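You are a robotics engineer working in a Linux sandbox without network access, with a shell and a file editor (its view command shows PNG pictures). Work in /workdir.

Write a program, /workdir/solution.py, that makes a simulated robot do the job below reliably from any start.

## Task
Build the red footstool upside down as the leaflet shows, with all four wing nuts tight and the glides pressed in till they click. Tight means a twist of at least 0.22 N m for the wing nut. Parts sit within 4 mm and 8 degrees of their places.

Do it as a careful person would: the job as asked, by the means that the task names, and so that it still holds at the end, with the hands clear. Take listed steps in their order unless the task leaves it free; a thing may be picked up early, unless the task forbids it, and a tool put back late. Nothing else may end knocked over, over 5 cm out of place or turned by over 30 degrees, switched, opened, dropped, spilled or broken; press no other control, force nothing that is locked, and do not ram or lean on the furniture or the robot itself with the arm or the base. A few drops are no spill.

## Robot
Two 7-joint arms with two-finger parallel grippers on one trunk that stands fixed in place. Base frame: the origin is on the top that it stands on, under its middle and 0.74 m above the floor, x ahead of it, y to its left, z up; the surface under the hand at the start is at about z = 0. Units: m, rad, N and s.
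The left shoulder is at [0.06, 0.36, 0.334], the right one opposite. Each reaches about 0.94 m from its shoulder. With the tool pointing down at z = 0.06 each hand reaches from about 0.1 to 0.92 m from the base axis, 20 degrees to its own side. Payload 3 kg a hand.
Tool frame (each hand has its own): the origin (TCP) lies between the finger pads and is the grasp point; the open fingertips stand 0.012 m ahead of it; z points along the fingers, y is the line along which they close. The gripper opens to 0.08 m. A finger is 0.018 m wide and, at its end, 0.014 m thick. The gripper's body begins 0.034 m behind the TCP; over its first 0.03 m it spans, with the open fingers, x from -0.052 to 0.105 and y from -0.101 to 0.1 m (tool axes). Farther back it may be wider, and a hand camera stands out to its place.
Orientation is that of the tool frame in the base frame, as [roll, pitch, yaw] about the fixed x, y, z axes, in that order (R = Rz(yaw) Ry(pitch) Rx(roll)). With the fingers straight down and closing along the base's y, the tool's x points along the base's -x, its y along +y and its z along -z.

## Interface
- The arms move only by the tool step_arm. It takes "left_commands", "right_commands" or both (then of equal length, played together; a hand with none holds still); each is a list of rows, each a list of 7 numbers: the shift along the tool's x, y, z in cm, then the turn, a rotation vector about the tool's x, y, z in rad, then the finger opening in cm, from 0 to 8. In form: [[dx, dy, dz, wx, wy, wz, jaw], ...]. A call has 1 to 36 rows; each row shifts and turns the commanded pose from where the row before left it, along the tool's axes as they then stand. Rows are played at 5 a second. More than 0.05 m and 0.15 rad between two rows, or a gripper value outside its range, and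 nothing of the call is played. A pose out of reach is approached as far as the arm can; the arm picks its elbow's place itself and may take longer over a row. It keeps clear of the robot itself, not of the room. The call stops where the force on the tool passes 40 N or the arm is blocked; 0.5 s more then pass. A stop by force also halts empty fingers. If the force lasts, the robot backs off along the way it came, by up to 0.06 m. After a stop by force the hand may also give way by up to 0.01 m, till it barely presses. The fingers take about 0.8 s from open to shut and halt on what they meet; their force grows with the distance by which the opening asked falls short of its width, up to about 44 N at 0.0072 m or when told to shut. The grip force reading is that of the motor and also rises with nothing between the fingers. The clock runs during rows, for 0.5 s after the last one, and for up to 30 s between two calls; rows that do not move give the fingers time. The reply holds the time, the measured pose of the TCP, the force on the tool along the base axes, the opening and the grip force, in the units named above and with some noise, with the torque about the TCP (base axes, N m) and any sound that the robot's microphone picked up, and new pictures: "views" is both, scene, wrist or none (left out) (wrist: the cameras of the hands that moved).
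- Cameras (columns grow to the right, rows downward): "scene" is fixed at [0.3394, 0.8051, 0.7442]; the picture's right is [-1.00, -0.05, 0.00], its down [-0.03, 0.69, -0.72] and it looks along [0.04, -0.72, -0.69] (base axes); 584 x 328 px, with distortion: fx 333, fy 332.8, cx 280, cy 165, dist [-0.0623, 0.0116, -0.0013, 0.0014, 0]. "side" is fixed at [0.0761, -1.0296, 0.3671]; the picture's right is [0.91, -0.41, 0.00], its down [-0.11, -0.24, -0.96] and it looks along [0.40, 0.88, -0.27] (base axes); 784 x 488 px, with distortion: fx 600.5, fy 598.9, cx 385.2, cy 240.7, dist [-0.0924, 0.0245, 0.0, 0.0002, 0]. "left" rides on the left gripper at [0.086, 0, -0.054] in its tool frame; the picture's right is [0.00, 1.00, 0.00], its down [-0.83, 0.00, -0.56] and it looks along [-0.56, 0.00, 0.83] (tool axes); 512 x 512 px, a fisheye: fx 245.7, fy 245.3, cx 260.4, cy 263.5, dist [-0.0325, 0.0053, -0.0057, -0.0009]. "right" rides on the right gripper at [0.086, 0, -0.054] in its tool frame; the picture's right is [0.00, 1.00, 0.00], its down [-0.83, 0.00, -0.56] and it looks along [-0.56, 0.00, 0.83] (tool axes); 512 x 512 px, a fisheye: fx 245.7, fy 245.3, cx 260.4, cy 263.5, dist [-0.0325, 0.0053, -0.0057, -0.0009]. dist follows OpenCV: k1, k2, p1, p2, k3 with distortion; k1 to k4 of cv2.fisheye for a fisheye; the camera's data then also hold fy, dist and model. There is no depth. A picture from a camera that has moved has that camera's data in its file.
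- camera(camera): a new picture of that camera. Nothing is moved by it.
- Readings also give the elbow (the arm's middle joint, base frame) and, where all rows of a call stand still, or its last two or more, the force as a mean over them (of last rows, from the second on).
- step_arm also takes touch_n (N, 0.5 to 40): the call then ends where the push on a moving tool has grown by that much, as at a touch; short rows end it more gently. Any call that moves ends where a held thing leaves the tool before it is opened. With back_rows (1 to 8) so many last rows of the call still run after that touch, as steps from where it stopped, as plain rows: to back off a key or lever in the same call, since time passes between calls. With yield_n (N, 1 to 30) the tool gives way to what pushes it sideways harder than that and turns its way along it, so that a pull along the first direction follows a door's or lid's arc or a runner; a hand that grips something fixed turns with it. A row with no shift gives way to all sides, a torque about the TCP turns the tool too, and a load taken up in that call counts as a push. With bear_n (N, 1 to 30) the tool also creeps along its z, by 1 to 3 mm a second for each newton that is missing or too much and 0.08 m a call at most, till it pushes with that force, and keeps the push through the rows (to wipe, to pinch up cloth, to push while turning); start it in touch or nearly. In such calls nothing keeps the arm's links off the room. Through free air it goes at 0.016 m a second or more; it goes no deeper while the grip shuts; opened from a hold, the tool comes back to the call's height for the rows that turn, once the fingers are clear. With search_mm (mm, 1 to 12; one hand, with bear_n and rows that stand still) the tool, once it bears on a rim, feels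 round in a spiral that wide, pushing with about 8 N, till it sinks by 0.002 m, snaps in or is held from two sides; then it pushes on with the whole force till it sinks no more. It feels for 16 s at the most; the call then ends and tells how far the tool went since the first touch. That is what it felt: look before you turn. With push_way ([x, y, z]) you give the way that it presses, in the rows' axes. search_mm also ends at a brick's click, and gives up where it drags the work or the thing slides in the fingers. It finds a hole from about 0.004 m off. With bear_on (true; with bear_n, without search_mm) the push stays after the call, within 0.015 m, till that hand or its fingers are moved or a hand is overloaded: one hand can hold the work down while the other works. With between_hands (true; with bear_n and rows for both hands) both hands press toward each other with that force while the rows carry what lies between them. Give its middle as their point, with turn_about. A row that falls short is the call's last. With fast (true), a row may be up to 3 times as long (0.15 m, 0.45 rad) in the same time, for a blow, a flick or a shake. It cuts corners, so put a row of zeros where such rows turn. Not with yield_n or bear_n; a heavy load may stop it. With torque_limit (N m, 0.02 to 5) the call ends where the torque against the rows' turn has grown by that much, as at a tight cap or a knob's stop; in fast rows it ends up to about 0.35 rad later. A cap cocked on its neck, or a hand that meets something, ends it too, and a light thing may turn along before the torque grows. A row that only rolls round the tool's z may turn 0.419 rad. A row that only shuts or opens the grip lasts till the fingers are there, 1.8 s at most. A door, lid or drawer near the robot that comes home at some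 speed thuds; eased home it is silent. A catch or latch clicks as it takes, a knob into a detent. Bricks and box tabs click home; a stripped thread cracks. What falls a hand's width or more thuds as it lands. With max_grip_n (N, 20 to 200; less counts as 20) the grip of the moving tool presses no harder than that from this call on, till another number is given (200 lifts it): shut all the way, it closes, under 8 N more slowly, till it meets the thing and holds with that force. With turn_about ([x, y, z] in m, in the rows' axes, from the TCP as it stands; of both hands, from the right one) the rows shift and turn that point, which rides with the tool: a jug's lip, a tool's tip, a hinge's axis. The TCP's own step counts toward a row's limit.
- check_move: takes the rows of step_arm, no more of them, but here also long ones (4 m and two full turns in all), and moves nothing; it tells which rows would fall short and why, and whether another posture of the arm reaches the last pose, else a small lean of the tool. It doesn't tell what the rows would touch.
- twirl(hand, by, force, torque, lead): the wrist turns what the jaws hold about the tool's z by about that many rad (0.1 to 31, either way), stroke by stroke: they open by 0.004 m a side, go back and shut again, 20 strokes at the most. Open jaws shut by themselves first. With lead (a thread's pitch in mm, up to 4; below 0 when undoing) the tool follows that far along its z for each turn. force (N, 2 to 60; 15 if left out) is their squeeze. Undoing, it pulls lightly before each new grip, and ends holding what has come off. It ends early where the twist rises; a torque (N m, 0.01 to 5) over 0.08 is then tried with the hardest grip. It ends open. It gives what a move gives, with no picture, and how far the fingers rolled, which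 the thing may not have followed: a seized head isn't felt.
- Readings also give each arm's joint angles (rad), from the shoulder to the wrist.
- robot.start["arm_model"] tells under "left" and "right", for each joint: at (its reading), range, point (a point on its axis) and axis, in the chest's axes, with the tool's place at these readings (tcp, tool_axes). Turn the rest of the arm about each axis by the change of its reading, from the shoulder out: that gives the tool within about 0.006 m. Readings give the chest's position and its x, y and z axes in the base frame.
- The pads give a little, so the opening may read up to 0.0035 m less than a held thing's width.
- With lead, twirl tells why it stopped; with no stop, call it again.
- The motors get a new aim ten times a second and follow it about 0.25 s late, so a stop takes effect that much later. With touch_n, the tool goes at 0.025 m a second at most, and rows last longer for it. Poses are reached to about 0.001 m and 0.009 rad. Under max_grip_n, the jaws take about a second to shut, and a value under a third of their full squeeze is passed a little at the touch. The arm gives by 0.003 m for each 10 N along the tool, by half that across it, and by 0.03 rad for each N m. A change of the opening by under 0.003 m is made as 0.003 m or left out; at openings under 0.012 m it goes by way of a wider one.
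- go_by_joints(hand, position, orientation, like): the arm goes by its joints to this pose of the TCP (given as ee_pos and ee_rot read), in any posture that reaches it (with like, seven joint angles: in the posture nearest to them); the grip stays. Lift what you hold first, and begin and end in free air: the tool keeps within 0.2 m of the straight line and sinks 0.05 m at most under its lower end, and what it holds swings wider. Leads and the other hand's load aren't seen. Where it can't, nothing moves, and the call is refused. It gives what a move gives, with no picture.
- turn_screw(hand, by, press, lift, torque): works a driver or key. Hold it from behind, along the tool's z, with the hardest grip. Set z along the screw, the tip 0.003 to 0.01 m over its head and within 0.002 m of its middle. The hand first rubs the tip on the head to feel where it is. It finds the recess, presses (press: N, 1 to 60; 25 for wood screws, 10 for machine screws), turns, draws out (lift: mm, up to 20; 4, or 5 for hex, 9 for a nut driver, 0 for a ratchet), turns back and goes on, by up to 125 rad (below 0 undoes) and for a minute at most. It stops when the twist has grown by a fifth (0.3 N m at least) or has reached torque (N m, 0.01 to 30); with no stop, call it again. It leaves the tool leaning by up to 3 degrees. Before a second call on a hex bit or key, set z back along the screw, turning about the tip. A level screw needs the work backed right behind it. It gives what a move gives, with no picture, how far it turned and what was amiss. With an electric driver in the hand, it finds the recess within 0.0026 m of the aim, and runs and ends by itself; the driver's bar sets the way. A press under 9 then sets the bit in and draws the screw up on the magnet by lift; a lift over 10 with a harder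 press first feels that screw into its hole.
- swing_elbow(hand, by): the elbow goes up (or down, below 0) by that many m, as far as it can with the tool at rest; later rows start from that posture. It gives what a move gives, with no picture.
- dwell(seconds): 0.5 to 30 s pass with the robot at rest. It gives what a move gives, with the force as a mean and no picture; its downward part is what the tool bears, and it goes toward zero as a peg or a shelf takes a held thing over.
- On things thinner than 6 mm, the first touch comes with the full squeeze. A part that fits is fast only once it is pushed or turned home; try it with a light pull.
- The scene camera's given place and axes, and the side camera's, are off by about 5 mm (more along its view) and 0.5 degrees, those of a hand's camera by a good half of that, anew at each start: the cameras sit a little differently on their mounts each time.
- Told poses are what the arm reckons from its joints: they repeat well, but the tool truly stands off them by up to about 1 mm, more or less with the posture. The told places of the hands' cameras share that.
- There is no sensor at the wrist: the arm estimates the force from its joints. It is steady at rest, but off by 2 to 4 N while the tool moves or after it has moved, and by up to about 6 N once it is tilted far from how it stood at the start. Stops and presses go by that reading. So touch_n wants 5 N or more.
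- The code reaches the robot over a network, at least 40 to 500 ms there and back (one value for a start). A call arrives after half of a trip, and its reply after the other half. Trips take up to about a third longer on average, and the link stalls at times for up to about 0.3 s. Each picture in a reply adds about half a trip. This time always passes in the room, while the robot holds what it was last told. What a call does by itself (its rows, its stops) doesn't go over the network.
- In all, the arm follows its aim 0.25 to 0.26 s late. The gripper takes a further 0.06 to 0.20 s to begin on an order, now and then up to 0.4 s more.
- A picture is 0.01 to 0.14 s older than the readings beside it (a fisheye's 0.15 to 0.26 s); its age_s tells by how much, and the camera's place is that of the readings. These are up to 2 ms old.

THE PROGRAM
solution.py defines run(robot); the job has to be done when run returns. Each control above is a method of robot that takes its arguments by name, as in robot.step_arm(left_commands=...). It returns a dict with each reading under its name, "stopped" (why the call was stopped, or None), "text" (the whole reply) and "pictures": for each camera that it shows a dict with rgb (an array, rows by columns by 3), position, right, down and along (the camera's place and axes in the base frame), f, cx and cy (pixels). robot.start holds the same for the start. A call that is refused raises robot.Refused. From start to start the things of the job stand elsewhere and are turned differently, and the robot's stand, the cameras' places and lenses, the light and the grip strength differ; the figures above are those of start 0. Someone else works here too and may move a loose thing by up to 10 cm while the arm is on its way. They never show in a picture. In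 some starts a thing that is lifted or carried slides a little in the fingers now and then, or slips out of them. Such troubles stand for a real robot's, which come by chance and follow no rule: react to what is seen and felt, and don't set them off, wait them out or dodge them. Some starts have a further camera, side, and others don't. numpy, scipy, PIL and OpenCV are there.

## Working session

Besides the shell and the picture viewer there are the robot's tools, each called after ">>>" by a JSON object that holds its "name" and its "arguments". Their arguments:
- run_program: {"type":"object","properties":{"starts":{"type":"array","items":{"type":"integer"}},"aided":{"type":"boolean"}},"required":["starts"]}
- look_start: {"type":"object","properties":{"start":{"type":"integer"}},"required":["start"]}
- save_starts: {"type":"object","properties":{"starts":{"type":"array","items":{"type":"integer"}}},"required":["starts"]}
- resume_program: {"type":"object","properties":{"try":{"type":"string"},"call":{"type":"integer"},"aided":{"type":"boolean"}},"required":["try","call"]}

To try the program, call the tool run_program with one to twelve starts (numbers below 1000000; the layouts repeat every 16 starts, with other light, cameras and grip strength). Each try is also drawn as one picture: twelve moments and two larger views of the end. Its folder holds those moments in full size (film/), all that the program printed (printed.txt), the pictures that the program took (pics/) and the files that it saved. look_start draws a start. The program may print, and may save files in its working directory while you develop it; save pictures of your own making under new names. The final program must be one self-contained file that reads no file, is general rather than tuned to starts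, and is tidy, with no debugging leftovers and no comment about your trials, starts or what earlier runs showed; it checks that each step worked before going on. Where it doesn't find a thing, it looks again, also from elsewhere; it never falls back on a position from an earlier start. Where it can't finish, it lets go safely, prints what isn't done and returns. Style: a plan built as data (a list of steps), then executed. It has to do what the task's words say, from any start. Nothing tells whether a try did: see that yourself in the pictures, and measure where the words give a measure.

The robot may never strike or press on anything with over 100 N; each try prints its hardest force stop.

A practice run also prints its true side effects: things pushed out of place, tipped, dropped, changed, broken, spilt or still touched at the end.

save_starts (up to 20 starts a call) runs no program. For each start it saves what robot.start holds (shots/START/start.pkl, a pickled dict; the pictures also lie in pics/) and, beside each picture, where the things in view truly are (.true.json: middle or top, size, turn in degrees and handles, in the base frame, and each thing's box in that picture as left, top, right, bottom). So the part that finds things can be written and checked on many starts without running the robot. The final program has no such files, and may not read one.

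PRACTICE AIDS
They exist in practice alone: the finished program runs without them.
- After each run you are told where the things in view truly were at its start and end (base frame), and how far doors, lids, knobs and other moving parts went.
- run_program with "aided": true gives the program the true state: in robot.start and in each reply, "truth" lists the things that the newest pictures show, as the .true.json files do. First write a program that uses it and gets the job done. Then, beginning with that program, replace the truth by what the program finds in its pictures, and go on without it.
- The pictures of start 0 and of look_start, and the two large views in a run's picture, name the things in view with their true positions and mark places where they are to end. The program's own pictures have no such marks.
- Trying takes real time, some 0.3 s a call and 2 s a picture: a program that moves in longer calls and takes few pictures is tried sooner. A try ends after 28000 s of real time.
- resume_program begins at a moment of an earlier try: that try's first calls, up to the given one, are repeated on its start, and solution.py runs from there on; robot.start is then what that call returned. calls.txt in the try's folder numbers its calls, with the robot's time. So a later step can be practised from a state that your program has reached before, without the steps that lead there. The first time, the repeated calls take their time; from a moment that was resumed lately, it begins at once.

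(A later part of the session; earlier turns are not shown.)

```bash
cd /workdir; cat src/60_plan.py src/70_shop.py
```

```text
# ---------------------------------------------------------------- grasps, and the choice of a way to move a part

class Grasp(NamedTuple):
    T: np.ndarray   # the tool's pose in the part's frame
    width: float
    cost: float = 0.0


SIGHT = unit(np.array([0.086, 0, -0.054]))  # from the grasp point to the camera
TIPS = np.array([(-9, 0, 12), (9, 0, 12), (-9, 0, -8), (9, 0, -8)]) * MM


def grasps(rest, width, points, depths=(0,), yaws=(0, 180), steepest=70, floors=(1, 3), cost=0.0):
    """Grasps at points (x, z in mm) of a part that rests in this pose, raised to keep the fingertips over a floor."""
    out = []
    for (x, z), depth, yaw, pitch in itertools.product(points, depths, yaws, range(-steepest, steepest + 1, 10)):
        T = hand_down(apply(rest, (x * MM, 0, z * MM)), yaw * DEG, pitch * DEG) @ at(z=-depth)
        lifts = list(dict.fromkeys(max(0, floor - apply(T, TIPS)[:, 2].min() / MM) for floor in floors))
        out += [Grasp(inv(rest) @ raised(T, lift * MM), width * MM, cost + depth / 30 + abs(lift - lifts[0]) / 10) for lift in lifts]
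    return out


def along(z, *xs):
    return [(x, z) for x in sorted({s * x for x in xs for s in (-1, 1)})]


def rail_grasps(rail, xs, end):
    upright, *flat, inverted = RESTS[rail]
    return grasps(upright, RAIL, along(41, *xs), (0, 5, 10), cost=0.3) + grasps(upright, RAIL, along(30, *xs[:2])) \
        + grasps(inverted, RAIL, along(8, 0, 35)) \
        + [g for rest in flat for g in grasps(rest, RAIL_TOP, along(RAIL_TOP / 2, xs[0], end))]


def cleat_grasps(cleat, end):
    upright, *on_edge = RESTS[cleat]
    return grasps(upright, CLEAT, along(6, 0, 12, 20, 26, 32, end)) \
        + [g for rest in on_edge for g in grasps(rest, CLEAT_TOP, along(6, 0, end), (6,))]


def askew(*angles):
    return [half + s * a for a in angles for s in (-1, 1) for half in (0, 180)]


LYING = [resting(LEG, Y, 94.6) @ turned(Z, a * DEG) for a in (0, 90, 180, 270)]
GRASPS = {
    LEG: grasps(UPRIGHT, BEAD, [(0, 152)], (0, 4), ROUND, 90) + grasps(UPRIGHT, BEAD, [(0, 169)], (0, 5), ROUND, 90, cost=0.5)
    + grasps(UPRIGHT, 27, [(0, 100)], (0, 4), ROUND, 90, cost=0.1)
    + [g for rest in LYING for g in grasps(rest, BLOCK, [(0, 45)], (6, 18), steepest=50, cost=0.5)],
    LONG_RAIL: rail_grasps(LONG_RAIL, (0, 15, 22, 28, 35), 70),
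    NOTCHED_RAIL: rail_grasps(NOTCHED_RAIL, (30, 40), 40) + [  # and those with which the camera passes over a leg
        Grasp(turned(Z, half) @ hand_down((-x * MM, 0, z * MM), 0, pitch * DEG), RAIL * MM, (z - 47) / 5) for half in (0, np.pi)
        for x, z, pitch in ((45, 47, 20), (45, 49, 20), (43, 49, 17), (41, 51, 15), (41, 53, 15), (36, 54, 10))],
    LONG_CLEAT: cleat_grasps(LONG_CLEAT, 95),
    SHORT_CLEAT: cleat_grasps(SHORT_CLEAT, 65),
    NUT: grasps(UPRIGHT, 13.5, [(0, 7)]) + grasps(UPRIGHT, 13.5, [(0, 7)], yaws=askew(10, 20), cost=0.4)
    + grasps(UPRIGHT, 17, [(0, 7)], yaws=askew(33), steepest=30, cost=1.5)
    + [g for rest in RESTS[NUT] for g in grasps(rest, WINGS, [(0, 15)], yaws=(90, 270), cost=0.8)],
    GLIDE: grasps(UPRIGHT, CAP, [(0, 16)], (0, 4), steepest=90, floors=(12, 9))
    + grasps(RESTS[GLIDE][-1], CAP, [(0, 16)]) + grasps(RESTS[GLIDE][-1], STEM, [(0, 5)], floors=(11,), cost=0.3),
}
GRASPS[GLIDE] = [g._replace(cost=g.cost + 0.8 * (g.T[2, :3] @ SIGHT) ** 8) for g in GRASPS[GLIDE]]  # it is ill seen end on
HOVER = 0.065  # a part is looked at from this far above its grasp
REGRASP = 2.5  # what it costs to set a part down on the way


@dataclass(eq=False)
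class Site:
    """A pose where a part is taken or left, the height from which the hand comes, and how far the part falls by itself."""
    T: np.ndarray
    high: float = HOVER
    drop: float = 0.0
    cost: float = 0.0
    body: Body = None
    seat: object = None
    slide: np.ndarray = None   # the part is moved on from here by that much, as a rake
    result: np.ndarray = None  # and leaves the part that it pushes in this pose


class Stop(NamedTuple):
    """A site, and the posture above it from which a hand with a certain grasp comes down by high."""
    site: Site
    posture: np.ndarray
    high: float


class Move(NamedTuple):
    cost: float
    arm: Arm
    grasp: Grasp
    start: Stop
    goal: Stop


class Access:
    """What it costs each hand to come to each of some sites with each grasp: guessed at first, worked out on demand."""

    def __init__(self, planner, sites, spare):
        self.planner, self.sites, self.spare, self.stops = planner, sites, spare, {}
        self.cost = np.stack([self.guess(site) + site.cost for site in sites], -1)
        self.open = np.ones(self.cost.shape, np.float32)

    def guess(self, site):
        T, planner = raised(site.T, site.drop), self.planner
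        if site.slide is None:
            return planner.guess(T, site.body and planner.skyline)
        swings = np.where(norm(planner.levers @ T[:2, :3].T) < 0.02, 0, np.inf)
        return np.float32(swings + np.max([planner.guess(pose(site.slide * share) @ T, planner.stout_skyline) for share in (0, 0.5, 1)], 0))

    def work_out(self, a, g, s):
        planner, site, grasp = self.planner, self.sites[s], self.planner.grasps[g]
        arm, part = planner.arms[a], apply(raised(site.T, site.drop), planner.shape.cloud)
        T, opening = raised(site.T, site.drop) @ grasp.T, grasp.width + self.spare
        high = site.high - site.drop + max(0, part[:, 2].max() - T[2, 3] - 0.01) * (site.slide is None)
        hand, but = hand_solids(opening), [site.body] if site.body else planner.bodies
        key = T[:3].round(4).tobytes(), round(high, 3), opening, site.body
        if key not in planner.shafts:
            gaps = [hand.nearest(apply(inv(raised(T, h)), part)) for h in np.arange(0, high, 0.017)]
            clear = site.slide is not None or min(gaps) > min(0.001, gaps[0] - 0.0005 if grasp is planner.present else 1)
            planner.shafts[key] = planner.rooms[arm].shaft(T, high, hand_solids(opening, grasp.width), but) if clear else np.inf
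        if planner.shafts[key] == np.inf:
            self.cost[:, g, s] = np.inf
            return 1
        if (arm, key) not in planner.postures:
            planner.postures[arm, key] = planner.rooms[arm].posture(T, high, hand, arm.q)
        cost, posture = planner.postures[arm, key]
        if site.slide is not None and cost < np.inf:
            room, poses = planner.rooms[arm], [pose(site.slide * share) @ T for share in np.linspace(0, 1, 5)]
            poses, load = [raised(T, high / 2), *poses, raised(poses[-1], high)], planner.shape.solids.moved(inv(grasp.T))
            least = min(room.along(posture, poses, hand, load), *(room.around_tool(P, hand) - 0.008 for P in poses))
            cost += 2 * max(0, 1 - least / 0.02) ** 2 if least > 0.002 else np.inf
        self.cost[a, g, s] += cost + planner.shafts[key]
        self.open[a, g, s], self.stops[a, g, s] = 0, Stop(site, posture, high)
        return 5


class Planner:
    """Finds the hands and grasps that bring one of some like parts to a goal, if need be by setting it down in between."""

    def __init__(self, rooms, active, bodies, mishaps):
        self.rooms, self.arms, self.active, self.bodies, self.mishaps = rooms, list(rooms), active, bodies, mishaps
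        self.shape, self.shafts, self.postures = bodies[0].shape, {}, {}
        others = [b for b in rooms[active].bodies if b not in bodies]
        self.skyline, self.stout_skyline = Skyline(others, self.arms), Skyline(others, self.arms, stout=True)
        self.present = Grasp(inv(active.in_hand), active.width + 0.001)
        self.grasps = GRASPS[self.shape] + [self.present] * bool(active.held)
        self.tools, widths, self.costs = map(np.array, zip(*self.grasps))
        corners = {width: hand_solids(width + SPARE).corners for width in set(widths)}
        self.corners = np.float32(apply(self.tools, np.array([corners[width] for width in widths])))
        self.levers = self.shape.cloud.mean(0) - self.tools[:, :3, 3]
        self.first = Access(self, [Site(T, cost=0.3 * (1 - b.score), body=b) for b in bodies for T in twins(b)], SPARE)
        self.first.cost += [[[0.3 * (arm is not active)]] for arm in self.arms]
        if active.held:
            held = self.arms.index(active), len(self.grasps) - 1, 0
            self.first.cost[:] = np.inf
            self.first.cost[held], self.first.open[held], self.first.stops[held] = 0, 0, None

    def guess(self, T, skyline):
        """What each grasp of a part in this pose is likely to cost each hand, among the things of a skyline if one is given."""
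        tools = T @ self.tools
        tilt = np.arccos(-tools[:, 2, 2].clip(-1, 1))
        cost = 0.6 * tilt + 0.4 * tilt ** 2 + 0.15 * (tools[:, 2, 0] < -0.4) + 3 * np.abs(tools[:, 2, 1]) + 8 * norm(self.levers @ T[:2, :3].T)
        for mishap in self.mishaps:
            cost += np.exp(-(norm(tools[:, :3, 3] - mishap[:3, 3]) / 0.015) ** 2 - ((tools - mishap)[:, :3, :3] ** 2).sum((1, 2)) / 0.3)
        fine = (tilt < 1.7) & (np.abs(tools[:, 2, 1]) < 0.6)
        fine[fine] = (self.corners[fine] @ np.float32(T[2, :3])).min(1) + T[2, 3] > 0.0003
        if skyline:
            fine[fine] = skyline.clears(tools[fine], apply(T, self.corners[fine, -48:]))
        spans = np.array([norm(tools[:, :2, 3] - 0.2 * tools[:, :2, 2] - arm.chain.shoulder[:2]) for arm in self.arms])
        return np.float32(np.where(fine & (spans < 0.84), cost + np.abs(spans - 0.5) + 12 * (0.34 - spans).clip(0), np.inf))

    def ease(self):
        """What it costs at the least to take one of the parts."""
        for _ in range(400):
            costs = self.first.cost + self.costs[:, None] + 0.35 * self.first.open
            index = np.unravel_index(costs.argmin(), costs.shape)
            if costs[index] == np.inf or not self.first.open[index]:
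                return costs[index]
            self.first.work_out(*index)
        return np.inf

    def cheapest(self, moves, doubt):
        """The cheapest chain of moves as far as is known, with doubt added for each end that is only guessed."""
        reach, trail = 0.0, []
        for take, leave in moves:
            taken = take.cost + doubt * take.open + reach
            left = ((taken.min(2) + np.float32(self.costs))[..., None] + leave.cost + doubt * leave.open).reshape(-1, len(leave.sites))
            reach = left.min(0)
            trail.append((take, leave, taken, left))
        s, ends = reach.argmin(), []
        for take, leave, taken, left in trail[::-1]:
            a, g = np.unravel_index(left[:, s].argmin(), taken.shape[:2])
            ends = [(take, (a, g, taken[a, g].argmin())), (leave, (a, g, s))] + ends
            s = ends[0][1][2]
        return reach.min() + REGRASP * (len(moves) - 1), ends

    def route(self, moves, limit=np.inf):
        """The first move of a good chain, given as pairs of accesses for taking and leaving, or None."""
        effort = 0
        while effort < 4000:
            cost, ends = self.cheapest(moves, 0.35 + effort / 400)
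            guessed = [(access, index) for access, index in ends[-1:] + ends[:-1] if access.open[index]]
            if cost - len(guessed) * effort / 400 >= limit:
                return None
            if not guessed:
                (take, start), (leave, goal) = ends[:2]
                return Move(cost, self.arms[start[0]], self.grasps[start[1]], take.stops[start], leave.stops[goal])
            effort += guessed[0][0].work_out(*guessed[0][1])
        return None

    def best(self, goals, spots):
        """The first move towards one of the goals; spots gives the sites where the part may be set down."""
        last = Access(self, goals, LET_GO)
        move = self.route([(self.first, last)])
        sites = spots() if not move or move.cost > 2 * REGRASP + 1 else []
        if sites:
            down, up = Access(self, sites, LET_GO), Access(self, [Site(site.T) for site in sites], SPARE)
            move = self.route([(self.first, down), (up, last)], move.cost if move else np.inf) or move \
                or self.route([(self.first, down), (up, down), (up, last)])
        return move


# ---------------------------------------------------------------- the workplace: what is known of it, and looking at it

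STAND = Shape('stand', None, [rod(108, (0, 64), at(-3)), rod(80, (64, 90), at(-3)), box((-105, 73), 56, (88, 112)),
                              box(56, 56, (0, 900), at(-3, 0, 105) @ turned(Y, -0.25)),
                              *(box((-95, 68), 192, (0, 20), at(0, y)) for y in (-360, 360))], step=0.008)  # with the arms' feet
HEAD = Shape('head', None, [box((-400, -20), 260, (760, 1250))], step=0.02)
UNSEEN = Shape('unseen', None, [box((-100, 860), 1700, (230, 232)), box((600, 860), 1100, (300, 302))], step=0.02)
NEXT_TABLE = Shape('next table', None, [box((-50, 800), 340, (60, 62)), box((540, 800), 270, (0, 280))], step=0.015)
SURVEY = [((0.60, 0.36, 0.36), 30, 25), ((0.45, 0.10, 0.34), -80, 20), ((0.22, 0.05, 0.36), -80, 34),
          ((0.44, 0.12, 0.34), 80, 10), ((0.35, 0.54, 0.34), 80, 30)]  # the left hand's place, yaw and pitch
LOOKOUTS = [np.array([x, y, 0]) for x in (0.14, 0.36, 0.56) for y in (-0.55, -0.28, 0, 0.28, 0.55)]
PARKED = np.array([1.05, -0.8, 0, 0.9, 0, 1.6, -0.5])
PARTS = [LEG, LONG_RAIL, LONG_CLEAT, SHORT_CLEAT, NOTCHED_RAIL, NUT, GLIDE]
SEEN = 0.5  # the score from which a thing counts as found


class Workplace:
    """The two arms and the things on the table."""

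    def __init__(self, robot):
        self.arms, self.rng = [Arm(robot, hand) for hand in HANDS], np.random.default_rng(0)
        self.active, self.bodies, self.built = self.arms[0], [], {}
        self.fixed = [Body(shape, np.eye(4)) for shape in (STAND, HEAD, UNSEEN)]
        self.ends = -0.72, 0.72
        self.hints = []   # bodies that may be where the missing things are
        self.lost = {}    # where a thing of each shape was last missed
        self.visits = []  # the places that have been searched since

    @property
    def top(self):
        return next(b for b in self.bodies if b.shape is TOP)

    @property
    def things(self):
        return self.bodies + self.fixed[:1]

    def loose(self, *shapes):
        return [b for shape in shapes for b in self.bodies if b.shape is shape and b not in self.built.values()]

    def lacks(self, shape):
        return sum(b.shape is shape for b in self.bodies) < STOCK[shape]

    def lose(self, body):
        self.bodies.remove(body)
        self.hints.append(Body(body.shape, body.T, 1.0))
        self.lost[body.shape], self.visits = body.middle, []

    def other(self, arm):
        return self.arms[1 - self.arms.index(arm)]

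    def room(self, arm, bodies=None):
        """What the arm has to keep clear of while the other one is parked."""
        other = copy.copy(self.other(arm))
        other.q = PARKED
        return Room(arm, other, [b for b in bodies or self.bodies if b is not arm.held] + self.fixed)

    def follow_path(self, arm, q):
        for _ in range(6):
            room = Room(arm, self.other(arm), [b for b in self.bodies if b is not arm.held] + self.fixed)
            path = Passage(room, arm.q, q, arm.gripper, arm.load, self.rng).search() if np.abs(arm.q - q).max() > 0.01 else []
            if path is None:
                break
            if all(arm.swing(station, room) for station in path) or np.less(gap(arm.T, arm.chain.frames(q)[7]), (0.003, 0.03)).all():
                return
        arm.barred.append(q)
        raise Trouble(f'the {arm.hand} arm finds no free path')

    def travel(self, arm, q):
        """Brings the arm to a posture, once the other one is parked."""
        if np.abs(self.other(arm).q - PARKED).max() > 0.3:
            self.follow_path(self.other(arm), PARKED)
        self.active = arm
        self.follow_path(arm, q)

    def look(self, arm, load=None):
        reply = arm.play([arm.aim] * 2, views='wrist')
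        balls = [np.column_stack([a.chain.balls(a.chain.frames(a.q)), BALL_RADIUS])[:-3 if a is arm else None] for a in self.arms]
        balls += [BASE_BALLS + (*a.chain.shoulder[:2], 0, 0) for a in self.arms]
        balls.append(np.column_stack([apply(self.other(arm).T, HAND_BALLS[:, :3]), HAND_BALLS[:, 3]]))
        if arm.hand not in reply['pictures']:
            raise Trouble(f'the {arm.hand} camera gave no picture')
        return View(reply['pictures'][arm.hand], arm.lens, arm.T, arm.width, np.concatenate(balls), load)

    def look_from(self, arm, q):
        self.travel(arm, q)
        return self.look(arm, arm.load)

    def look_around(self, place, high=0.24):
        """Up to three views of a place from different sides, by the hand that suits it best."""
        choices = []
        for arm in [self.active] if self.active.held else self.arms:
            room, solids, stops = self.room(arm), arm.solids, []
            for yaw, (lean, rise) in itertools.product(ROUND, ((0.4, 0), (0.6, 0.08))):
                T = hand_down((*place[:2], high + rise), yaw * DEG) @ pose((lean * (high + rise + 0.054) - 0.086, 0, 0))
                cost, q = room.posture(T, 0, arm.gripper, arm.q) if room.around_tool(T, solids) > 0.02 else (np.inf, None)
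                stops += [(cost + 4 * rise + 0.25 * np.abs(q - arm.q).max(), apply(T, (0.086, 0, 0)), q)] if cost < 3 else []
            chosen = [min(stops, key=lambda stop: stop[0])] if stops else []
            while chosen and len(chosen) < 3:
                chosen.append(min(stops, key=lambda s: s[0] - 20 * min(0.6 * high, *(norm(s[1] - c[1]) for c in chosen))))
            if chosen:
                spread = min(norm(a[1] - b[1]) for a, b in itertools.combinations(chosen, 2))
                choices.append((sum(c[0] for c in chosen) - 30 * min(spread, 0.6 * high) + (arm is not self.active), arm, chosen))
        if not choices:
            raise Trouble('no hand reaches a place to look from')
        _, arm, chosen = min(choices, key=lambda choice: choice[0])
        order = min(itertools.permutations(q for _, _, q in chosen), key=lambda qs: np.abs(np.diff([arm.q, *qs], axis=0)).max(1).sum())
        return [self.look_from(arm, q) for q in order]

    def search(self, shapes, views, low=(-1, -1, 0), high=(1, 1, 0.22), least=SEEN):
        """Searches the views for the missing things of these shapes, within a box on the table."""
        region = np.maximum(low, (-0.1, self.ends[0], 0)), np.minimum(high, (WALL, self.ends[1], 1))
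        self.hints += discover(shapes, views, self.bodies, self.fixed[:1], region, self.rng, least)
        self.hints = [hint for hint in self.hints if self.lacks(hint.shape)]

    def refit(self, body, views, *leeways):
        """Fits a known body anew, with a later leeway only where that matches clearly better; gives the fitted copy."""
        others = [b for b in self.things if b is not body]
        trials = [fit(Body(body.shape, body.T), views, others, free) for free in leeways]
        return tumbled(max(enumerate(trials), key=lambda trial: trial[1].score - 0.08 * trial[0])[1], views, others)

    def shift_top(self, T):
        for body in self.built.values():
            body.T = T @ inv(self.top.T) @ body.T
        self.top.T = T

    def see_top(self, views):
        """Fits the top anew, and moves what is built on it along; tells whether it was seen."""
        self.shift_top(pose((*self.top.T[:2, 3], 0), Z * yaw_of(self.top.T)))
        stool = [self.top, *self.built.values()]
        others = [b for b in self.things if b not in stool]
        rough = fit(Body(Assembly(stool), self.top.T), views, others, leeway((6, 6, 0.7), (0.2, 0.2, 2)))
        stayed, moved = (fit(Body(TOP, T), views, others + stool[1:], leeway((1, 1, 0.5), (0.2, 0.2, 0.3)), coarse=False)
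                         for T in (self.top.T, rough.T))
        shifted = stayed.score < 0.7 and np.greater(gap(rough.T, self.top.T), (0.003, 0.02)).any()
        seen = moved if shifted or moved.score > stayed.score + 0.08 else stayed
        if max(seen.score, rough.score) > 0.4:
            self.shift_top(seen.T)
        return max(seen.score, rough.score) > 0.4

    def find_top(self, views):
        """Looks for the top anywhere on the table."""
        found = []
        discover([TOP], views, found, self.fixed[:1], ((0, -0.6, 0.05), (0.8, 0.6, 0.085)), self.rng, 0.2)
        if not found:
            raise Trouble('the top is not to be seen')
        return found[0]

    def review(self, place, high=0.24):
        """Looks around a place, checks the things that should be there, and searches it for those that are missing."""
        self.visits.append(place * (1, 1, 0))
        views = self.look_around(place, high)
        if norm(place[:2] - self.top.T[:2, 3]) < 0.25 and not self.see_top(views) and not self.active.held:
            T = self.find_top(views).T
            self.shift_top(T @ turned(Z, np.pi * (T[:3, 0] @ self.top.T[:3, 0] < 0)))
            self.see_top(views)
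        for body in [b for b in self.loose(*PARTS, PLATE, BAR) if b is not self.active.held]:
            others = [b for b in self.things if b is not body]
            if norm(body.middle[:2] - place[:2]) < 0.2 and sum(v.shows(body.middle[None], others)[0] for v in views) > 1:
                seen = self.refit(body, views, ON_TABLE if on_table(body) else ANYHOW)
                body.T = seen.T
                if seen.score < SEEN - 0.1:
                    self.lose(body)
        self.hints = [hint for hint in self.hints if norm(hint.middle[:2] - place[:2]) > 0.06]
        self.search([PLATE, BAR] + PARTS, views, (*(place[:2] - 0.3), 0), (*(place[:2] + 0.3), 0.26))
        return views

    def find(self, shape, effort):
        """Looks for what is lacking of a shape at so many places at the most, the likeliest first."""
        last = self.lost.get(shape, self.top.middle)
        for k in range(effort):
            hint = max((h for h in self.hints if h.shape is shape and h.score > 0.3), key=lambda h: h.score, default=None)
            if not self.lacks(shape):
                return
            if hint and k % 3 < 2:
                self.hints.remove(hint)
                self.review(hint.middle, 0.24 if k == 0 else 0.16)
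            else:
                self.review(min(LOOKOUTS, key=lambda place: norm(place - last) + sum(norm(place - v) < 0.1 for v in self.visits)))

    def survey(self):
        """Finds the things on the table, and how the cameras sit on the hands."""
        views = []
        for arm in self.arms:
            arm.ceiling = 0.36
            arm.rise()
        for arm, side in zip(self.arms, (1, -1)):
            for (x, y, z), yaw, pitch in SURVEY:
                T = hand_down((x, y * side, z), yaw * side * DEG, pitch * DEG)
                views.append(self.look_from(arm, self.room(arm).posture(T, 0, arm.gripper, arm.q)[1]))
            balance(views[-len(SURVEY):])
        self.ends = table_ends(views)
        self.bodies = [self.find_top(views)]
        calibrate(self.bodies, views, self.things, (6, 5, 4, 3, 2.5, 2, 1.5))
        self.search([LEAFLET], views, (0.4, -1, 0), least=0.3)
        self.search([PLATE, LEG, LONG_RAIL, BAR, LONG_CLEAT, SHORT_CLEAT, NOTCHED_RAIL], views)
        calibrate([b for b in self.bodies if on_table(b) and b.shape is not LEAFLET], views, self.things, (2.5, 2, 1.5, 1.3))
        self.search([NUT, GLIDE], views)
        self.fixed[2:] = [Body(NEXT_TABLE, pose((0, y + 0.22 * np.sign(y), 0))) for y in self.ends]
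        return views
```

```bash
cd /workdir; cat src/90_plan.py src/50_arm.py src/25_parts.py; cat dev/t_push.py dev/ck.py dev/both.sh
```

```text
# ---------------------------------------------------------------- the plan

class Step(NamedTuple):
    """Its action does the work at one of the targets that are left, checks it, and gives that target."""
    words: str
    action: object
    targets: list
    needed: bool = True


PLAN = [
    Step('find the top and the parts', Fitter.lay_out, [TOP]),
    Step('move parts that would get shut in', Fitter.make_room, [TOP], needed=False),
    Step('set the legs into the sockets, slots inward', Fitter.set_in, LEG_SEATS),
    Step('look whether the slots face inward', Fitter.check_slots, [LEG_SEATS]),
    Step('slide the long rails into the slots', Fitter.set_in, LONG_RAIL_SEATS),
    Step('slide the notched rails into the slots, notch up', Fitter.set_in, NOTCHED_RAIL_SEATS),
    Step('lay the long cleat over its studs', Fitter.set_in, LONG_CLEAT_SEATS),
    Step('lay the short cleat over its studs', Fitter.set_in, SHORT_CLEAT_SEATS),
    Step('start the wing nuts on the studs', Fitter.set_in, NUT_SEATS),
    Step('tighten the wing nuts', Fitter.tighten, NUT_SEATS),
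    Step('set the glides into the legs', Fitter.set_in, GLIDE_SEATS),
    Step('press the glides till they click', Fitter.press, GLIDE_SEATS),
]
LAST_STEP = Step('take the hands clear', Fitter.stand_back, [PARKED])
PATIENCE = 8  # how much trouble one step may meet


def carry_out(shop, step):
    """Does a step, with a new start after each trouble; tells whether it is done."""
    left = list(step.targets)
    for _ in range(len(left) + PATIENCE):
        try:
            if shop.upset:
                shop.recover()
            done = step.action(shop, left)
            left = [target for target in left if target is not done]
        except Trouble as trouble:
            print(f'{step.words}: {trouble}')
            shop.upset = True
        if not left:
            return True
    return False


def run(robot):
    shop = Fitter(robot)
    undone = list(itertools.dropwhile(lambda step: carry_out(shop, step) or not step.needed, PLAN))
    if not carry_out(shop, LAST_STEP):
        undone.append(LAST_STEP)
    print('Not done: ' + '; '.join(step.words for step in undone) if undone else 'The footstool is built.')


# ---------------------------------------------------------------- moving an arm

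SPARE, LET_GO = 0.016, 0.008  # how much wider than a part the fingers are when they take it and when they leave it


class Trouble(Exception):
    """Something did not go as planned; the message tells what."""


class NoRoom(Trouble):
    """What was asked for is not possible as things stand; nothing has been moved."""


class Arm:
    """One arm: its readings, what it holds, and its basic moves."""

    def __init__(self, robot, hand):
        self.robot, self.hand, self.chain, self.lens = robot, hand, Chain(robot.start, hand), Lens()
        self.opening, self.held, self.in_hand = 0.08, None, np.eye(4)
        self.barred = []     # postures that it could not get to
        self.trail = []      # postures that it has gone through
        self.clicks = 0      # how many it has heard
        self.note(robot.start)
        self.aim = self.T    # the commanded pose
        self.ceiling = 0.0   # the height from which the tool last came straight down

    def note(self, reply):
        self.q, self.T = np.array(reply[self.hand + '_joint angles']), pose(reply[self.hand + '_ee_pos'])
        self.T[:3, :3] = Rotation.from_euler('xyz', reply[self.hand + '_ee_rot']).as_matrix()
        self.width, self.force = reply[self.hand + '_gripper_width'], np.array(reply[self.hand + '_contact_force'])
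        self.clicks += bool(re.search('heard.*(snap|click)', reply.get('text', '')))
        if self.held:
            self.held.T = self.T @ self.in_hand
        return reply

    @property
    def gripper(self):
        return hand_solids(max(self.width, self.opening))

    @property
    def load(self):
        return self.held and self.held.shape.solids.moved(self.in_hand)

    @property
    def solids(self):
        return self.gripper + self.load if self.held else self.gripper

    @property
    def empty(self):
        return self.width < 0.0015

    def check_hold(self):
        if self.held and self.empty:
            raise Trouble(f'the {self.held.shape.name} slipped out of the fingers')

    def play(self, poses, **options):
        """Takes the tool through these poses, a row or more for each; the last reply tells what stopped it."""
        poses = [between(A, B, share) for A, B in zip([self.aim] + poses, poses)
                 for share in np.linspace(0, 1, int(max(np.divide(gap(A, B), (0.045, 0.14)))) + 2)[1:]]
        for k in range(0, len(poses), 36):
            line = [self.aim] + poses[k:k + 36]
            rows = [[*(step[:3, 3] * 100).tolist(), *rotvec(step).tolist(), self.opening * 100]
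                    for step in inv(np.array(line[:-1])) @ line[1:]]
            wanted = {'views': options.get('views', 'none') if k + 36 >= len(poses) else 'none'}
            reply = self.note(self.robot.step_arm(**{self.hand + '_commands': rows, **options, **wanted}))
            self.aim = line[-1]
            if reply['stopped']:
                self.aim = min((between(A, B, s) for A, B in zip(line, line[1:]) for s in np.linspace(0, 1, 11)),
                               key=lambda T: np.dot(gap(T, self.T), (1, 0.05)))
                break
        if np.greater(gap(self.aim, self.T), (0.003, 0.03)).any():
            self.aim = self.T
        self.check_hold()
        return reply

    def move(self, goal, speed=0.1, **options):
        """Takes the tool straight to the goal, easing in and out unless it feels its way."""
        far, angle = gap(self.aim, goal)
        count = int(np.ceil(max(far / speed * 5, angle / 0.085, 1)))
        shares = np.arange(1, count + 1) / count
        shares = shares if 'touch_n' in options else (shares + shares ** 2 * (3 - 2 * shares)) / 2
        return self.play([between(self.aim, goal, s) for s in shares], **options)

    def reach(self, goal, speed=0.1, **options):
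        """A move through free air, which has to arrive."""
        reply = self.move(goal, speed, **options)
        if not reply['stopped'] and np.greater(gap(self.T, goal), (0.0012, 0.01)).any():
            self.aim = self.T
            reply = self.move(goal, speed, **options)
        if reply['stopped'] or np.greater(gap(self.T, goal), (0.004, 0.03)).any():
            raise Trouble(f"the {self.hand} hand {'met something' if reply['stopped'] else 'fell short'}")

    def feel(self, goal):
        """A move close to things, which has to arrive without a touch; a tilted hand reckons the force less well."""
        self.reach(goal, 0.025, touch_n=17 + 7 * float(goal[2, 2]))

    def rise(self):
        if self.ceiling > self.aim[2, 3] + 0.002:
            self.reach(raised(self.aim, self.ceiling - self.aim[2, 3]), 0.08)

    def fingers(self, opening, force=200):
        if opening != self.opening:
            self.opening = min(float(opening), 0.08)
            self.play([self.aim], max_grip_n=force)

    def let_go(self):
        self.held = None
        self.fingers(self.width + LET_GO + 0.001)

    def swing(self, q, room):
        """Goes by the joints to a posture, or by rows where the robot won't; tells whether the arm is in that posture."""
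        way = np.linspace(self.q, q, int(np.abs(q - self.q).max() / 0.05) + 2)
        *poses, T = self.chain.frames(way[1:])[:, 7]
        self.trail.append(self.q)
        try:
            reply = self.note(self.robot.go_by_joints(hand=self.hand, position=T[:3, 3].tolist(), like=q.tolist(),
                                                      orientation=Rotation.from_matrix(T[:3, :3]).as_euler('xyz').tolist()))
        except self.robot.Refused:
            followed, miss = self.chain.follow(self.q, poses + [T])
            if miss > 0.001 or self.chain.slack(followed).min() < 0.03 or room.around_arm(followed, self.gripper, self.load).min() < -0.002:
                self.barred.append(way[len(way) // 2])
                return False
            reply = self.play(poses + [T])
        arrived = not reply['stopped'] and gap(self.T, T)[0] < 0.01
        self.aim, self.ceiling = T if arrived else self.T, self.T[2, 3]
        self.check_hold()
        if not arrived:
            self.barred.append(q)
            raise Trouble(f'the {self.hand} arm was stopped on its way')
        return self.chain.apart(self.q, q) < 0.03


# ---------------------------------------------------------------- the parts (mm, z up from the foot, as they are built in)

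FELT, FELT_X, FELT_Y, FELT_RIM = 67.2, 275.0, 205.0, 67.4
CORD, CORD_X, CORD_Y, CORD_Z = 8.0, 140.65, 105.7, 65.0
SOCKET_X, SOCKET_Y, SOCKET = 110.0, 75.0, 21.7
STUD, STUD_X, STUD_Y, LOW_STUD, HIGH_STUD = 5.2, 58.0, 40.0, 126.0, 138.0
TENON, TENON_TOP, BLOCK, BLOCK_TOP, LEG_TOP = 20.0, 13.5, 44.0, 62.5, 178.0
SLOT, SLOT_FOOT, SLOT_DEPTH = 9.5, 21.0, 8.0
SHAFT_LOW, SHAFT_HIGH, BEAD, BORE = 28.5, 21.5, 24.3, 5.5
RAIL, RAIL_TOP, TONGUE, TONGUE_FOOT, TONGUE_LENGTH = 16.0, 47.6, 7.4, 10.0, 6.7
NOTCH, NOTCH_FOOT = 26.6, 35.3
CLEAT, CLEAT_TOP, CLEAT_HOLE = 24.0, 11.8, 7.4
HUB_LOW, HUB_HIGH, HUB_TOP, NUT_HOLE, WING, WINGS = 14.0, 12.0, 11.0, 6.0, 3.5, 35.0
STEM, STEM_TOP, CAP, CAP_TOP, SOLE, GLIDE_TOP = 4.0, 11.1, 23.6, 19.2, 17.6, 21.8
PLATE_SIDE, PLATE_TOP, PLATE_PITCH, PLATE_HOLE = 149.5, 20.5, 39.0, 22.8
BAR_LENGTH, BAR_WIDTH, BAR_TOP, BAR_PITCH = 200.0, 36.0, 18.0, 53.5
CORNERS = list(itertools.product((1, -1), repeat=2))
STUDS = [(STUD_X, 0, LOW_STUD), (-STUD_X, 0, LOW_STUD), (0, STUD_Y, HIGH_STUD), (0, -STUD_Y, HIGH_STUD)]


def make_top():
    edges = [e for e in marking(outline(rectangle(FELT_X, FELT_Y), FELT_RIM, step=8), 'red', -1)
             if abs(e.point[0]) < 0.125 or abs(e.point[1]) < 0.09]
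    for i, j in CORNERS:
        edges += marking(outline(rectangle(SOCKET, SOCKET, i * SOCKET_X, j * SOCKET_Y), FELT, step=3), 'wood')
    pieces, girths = [box(286, 216, (0, FELT))], []
    for x, y, z in STUDS:
        pieces.append(rod(STUD, (FELT, z), at(x, y)))
        girths += turning((FELT + 4, STUD), (z - 2, STUD), at(x, y), colour='any')
    for s in (-1, 1):
        for frame, end in ((at(s * CORD_X, 0, CORD_Z) @ turned(X, np.pi / 2), CORD_Y),
                           (at(0, s * CORD_Y, CORD_Z) @ turned(Y, np.pi / 2), CORD_X)):
            girths += turning((15 - end, CORD), (end - 15, CORD), frame, step=8)
    return Shape('top', 'red', pieces, edges, girths)


def make_leg():
    b, s, d = BLOCK / 2, SLOT / 2, BLOCK / 2 - SLOT_DEPTH
    slotted = [(b, b), (s, b), (s, d), (-s, d), (-s, b), (-b, b), (-b, -b), (b, -b), (b, -s), (d, -s), (d, s), (b, s)]
    edges = outline(rectangle(TENON, TENON), 0, -Z) + outline(slotted, BLOCK_TOP) + outline(rectangle(BLOCK, BLOCK), TENON_TOP, -Z)
    edges += uprights(rectangle(TENON, TENON), 0, TENON_TOP) + uprights(rectangle(BLOCK, BLOCK), TENON_TOP, BLOCK_TOP)
    for side, (face, across) in itertools.product((-1, 1), ((X, Y), (Y, X))):
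        foot = face * b + across * side * s
        edges += marking(line(foot + Z * SLOT_FOOT, foot + Z * BLOCK_TOP, face, across * side), 'dark')
    edges += circle(BEAD, LEG_TOP) + marking(circle(BORE, LEG_TOP, count=10), 'dark')
    tall = (TENON_TOP, BLOCK_TOP)
    pieces = [box(TENON, TENON, (0, TENON_TOP)), box((-b, d), (-b, d), tall), box(BLOCK, BLOCK, (TENON_TOP, SLOT_FOOT)),
              box((s, b), (s, b), tall), box((-b, -s), (d, b), tall), box((d, b), (-b, -s), tall),
              rod(SHAFT_LOW, (BLOCK_TOP, 100)), rod(SHAFT_LOW * 0.6 + SHAFT_HIGH * 0.4, (100, 135)), rod(BEAD, (135, LEG_TOP))]
    return Shape('leg', 'wood', pieces, edges, turning((85, SHAFT_LOW), (165, SHAFT_HIGH)))


def make_rail(name, length, notch):
    end, n = length / 2 - TONGUE_LENGTH, notch / 2
    edges = outline(rectangle(2 * end, RAIL), 0, -Z) + uprights(rectangle(2 * end, RAIL), 0, RAIL_TOP)
    pieces = [box(2 * end, RAIL, (0, NOTCH_FOOT))]
    for half in (np.eye(4), turned(Z, np.pi)):
        rim = [(n, -RAIL / 2), (end, -RAIL / 2), (end, -TONGUE / 2), (length / 2, -TONGUE / 2)]
        rim += [(x, -y) for x, y in rim[::-1]]
        part = [e for e in outline(rim, RAIL_TOP) if notch or e.point[0] > 1e-6] + uprights(rim, TONGUE_FOOT, RAIL_TOP, (3, 4))
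        part += [e for e in outline(rectangle(length, TONGUE), TONGUE_FOOT, -Z) if e.point[0] > end * MM]
        if notch:
            part += uprights(rim, NOTCH_FOOT, RAIL_TOP, (0, 7)) + line((-n, RAIL / 2, NOTCH_FOOT), (n, RAIL / 2, NOTCH_FOOT), Z, Y)
        edges += carried(part, half)
        pieces += [box((n, end), RAIL, (0, RAIL_TOP), half), box((end, length / 2), TONGUE, (TONGUE_FOOT, RAIL_TOP), half)]
    return Shape(name, 'wood', pieces, edges)


def make_board(name, length, width, height, holes):
    corners = rectangle(length, width)
    edges = outline(corners, height, step=6) + outline(corners, 0, -Z, step=6) + uprights(corners, 0, height)
    return Shape(name, 'wood', [box(length, width, (0, height))], edges + marking(holes, 'dark'))


def make_cleat(name, length, pitch):
    holes = [e for x in (-pitch, pitch) for z, face in ((CLEAT_TOP, Z), (0, -Z)) for e in circle(CLEAT_HOLE, z, face, x, count=12)]
    return make_board(name, length, CLEAT, CLEAT_TOP, holes)


def make_nut():
    upright = at(0, 0, 0) @ turned(X, np.pi / 2)
    edges = circle(HUB_LOW, 0, -Z, count=12) + circle(HUB_HIGH, HUB_TOP, count=12) + marking(circle(NUT_HOLE, HUB_TOP, count=10), 'dark')
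    pieces = [rod((HUB_LOW + HUB_HIGH) / 2, (0, HUB_TOP))]
    wing = [(6.5, 3), (14, 8), (17.5, 14.5), (16.5, 19.5), (13, 21), (9.5, 19), (5.5, 11)]
    for half in (np.eye(4), turned(Z, np.pi)):
        for s in (-1, 1):
            edges += carried(outline(wing, s * WING / 2, s * Z, step=3, least=1, closed=False), half @ upright)
        pieces += [box(16, WING, 9.5, half @ at(10.5, 0, 12.5) @ turned(Y, -55 * DEG))]
    return Shape('wing nut', 'brass', pieces, edges, turning((0, HUB_LOW), (HUB_TOP, HUB_HIGH), step=3), step=0.002)


def make_glide():
    edges = chamfered(CAP, STEM_TOP, (-90, 0), 'pale', 28) + chamfered(CAP, CAP_TOP, (0, 48), 'pale', 28) \
        + chamfered(SOLE, GLIDE_TOP, (48, 90), 'any', 20)
    pieces = [rod(STEM, (0, STEM_TOP)), rod(CAP, (STEM_TOP, CAP_TOP)), rod(SOLE, (STEM_TOP, GLIDE_TOP))]
    girths = turning((2, STEM), (STEM_TOP, STEM), step=2.5, colour='any') + turning((STEM_TOP, CAP), (CAP_TOP, CAP), step=2.5, colour='pale')
    return Shape('glide', 'white', pieces, edges, girths, step=0.002)


def make_leaflet():
    slope = turned(Y, -60 * DEG)
    pieces = [box((0, 305), 420, (-3, 0), slope), box((0, 268), 420, (0, 3), at(195) @ turned(Y, -99 * DEG))]
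    return Shape('leaflet', 'white', pieces, carried(outline(rectangle(305, 420, 152.5), 0, step=12), slope), step=0.008)


LEAFLET = make_leaflet()
TOP, LEG, NUT, GLIDE = make_top(), make_leg(), make_nut(), make_glide()
LONG_RAIL, NOTCHED_RAIL = make_rail('long rail', 187, 0), make_rail('notched rail', 117, NOTCH)
LONG_CLEAT, SHORT_CLEAT = make_cleat('long cleat', 236, STUD_X), make_cleat('short cleat', 166, STUD_Y)
LONG_PARTS = (LONG_RAIL, NOTCHED_RAIL, LONG_CLEAT, SHORT_CLEAT)
PLATE = make_board('holder plate', PLATE_SIDE, PLATE_SIDE, PLATE_TOP, [
    e for i, j in CORNERS for e in outline(rectangle(PLATE_HOLE, PLATE_HOLE, i * PLATE_PITCH, j * PLATE_PITCH), PLATE_TOP)])
BAR = make_board('holder bar', BAR_LENGTH, BAR_WIDTH, BAR_TOP, [
    e for k in range(4) for e in circle(8, BAR_TOP, Z, (k - 1.5) * BAR_PITCH, count=8)])
import sys; sys.path.insert(0,'/workdir/dev')
from t_plan import *
def fake(shop,log):
    def take(m):
        arm,b=m.arm,m.start.site.body; b.T=m.start.site.T
        arm.fingers(m.grasp.width+SPARE); shop.travel(arm,m.start.posture)
        arm.fingers(m.grasp.width); arm.held,arm.in_hand=b,inv(m.grasp.T); b.T=arm.T@arm.in_hand
        s=m.goal.site; log.append(f'{"aside" if s.slide is None else "rake"} {b.shape.name} {m.start.site.T[:2,3].round(2)} {describe(m)} -> {s.T[:2,3].round(2)}'+('' if s.slide is None else f' by {(s.slide[:2]*1000).round()} result {s.result[:2,3].round(2)} turn {gap(shop.now.T,s.result)[1]/DEG:.0f}')+f' t{time.time()-t0:.0f}')
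        return True
    def set_down(m):
        arm=m.arm; b=arm.held; shop.travel(arm,m.goal.posture); arm.held=None; b.T=m.goal.site.T; arm.fingers(m.grasp.width+LET_GO)
    def loosen(part,old=shop.loosen):
        shop.now=part; log.append(f'loosen {part.shape.name} {part.middle[:2].round(2)}')
        try: old(part)
        except NoRoom as e: log.append(f'!!{e}'); raise
    t0=time.time()
    shop.take,shop.set_down,shop.loosen=take,set_down,loosen
    shop.look=lambda arm:None; shop.see_held=lambda *a:1; shop.review=lambda *a:None
def move(arm,goal,*a,**k):
    q=arm.chain.follow(arm.q,[between(arm.T,goal,s) for s in (.25,.5,.75,1)])[0][-1]; c=arm.ceiling; arm.swing(q); arm.ceiling=c; return {'stopped':None}
Arm.move=move
def room_made(shop):
    log=[]; fake(shop,log)
    for _ in range(4):
        try: shop.make_room([TOP]); break
        except Trouble as e: log.append(f'!!{e}')
    return log
if __name__=='__main__':
  for n in map(int,sys.argv[1:]):
    t=time.time(); log=room_made(shop_of(n)); print(n,f'{time.time()-t:.0f}s','\n    '.join(log),flush=True)
import sys; sys.path.insert(0,'/workdir/dev')
from dv import *
import glob
SHAPES = {k: v for k, v in vars(lib).items() if isinstance(v, Shape)}
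SHAPES.update({f'{k}{i}': s for k, v in list(vars(lib).items()) if k.endswith('_SEATS') for i, s in enumerate(v)})
def ck(run,name):
    class U(pickle.Unpickler):
        def persistent_load(s, k): return None if k == 'robot' else vars(lib)[k[6:]] if k.startswith('class ') else SHAPES[k]
    calls,shop,extra=U(open(glob.glob(f'/workdir/runs/{run}*/{name}.pkl')[0],'rb')).load()
    for a in shop.arms: vars(a).setdefault('trail', []); a.chain=Chain(pickle.load(open('/workdir/shots/0/start.pkl','rb')),a.hand)
    return shop
#!/bin/bash
# both.sh script.py : runs it on the 16 layouts in two halves
cd /workdir/dev; export OMP_NUM_THREADS=1
timeout ${T:-570} python3 $1 0 1 2 3 4 5 6 7 > /tmp/a.txt 2>&1 & timeout ${T:-570} python3 $1 8 9 10 11 12 13 14 15 > /tmp/b.txt 2>&1; wait; cat /tmp/a.txt /tmp/b.txt
```

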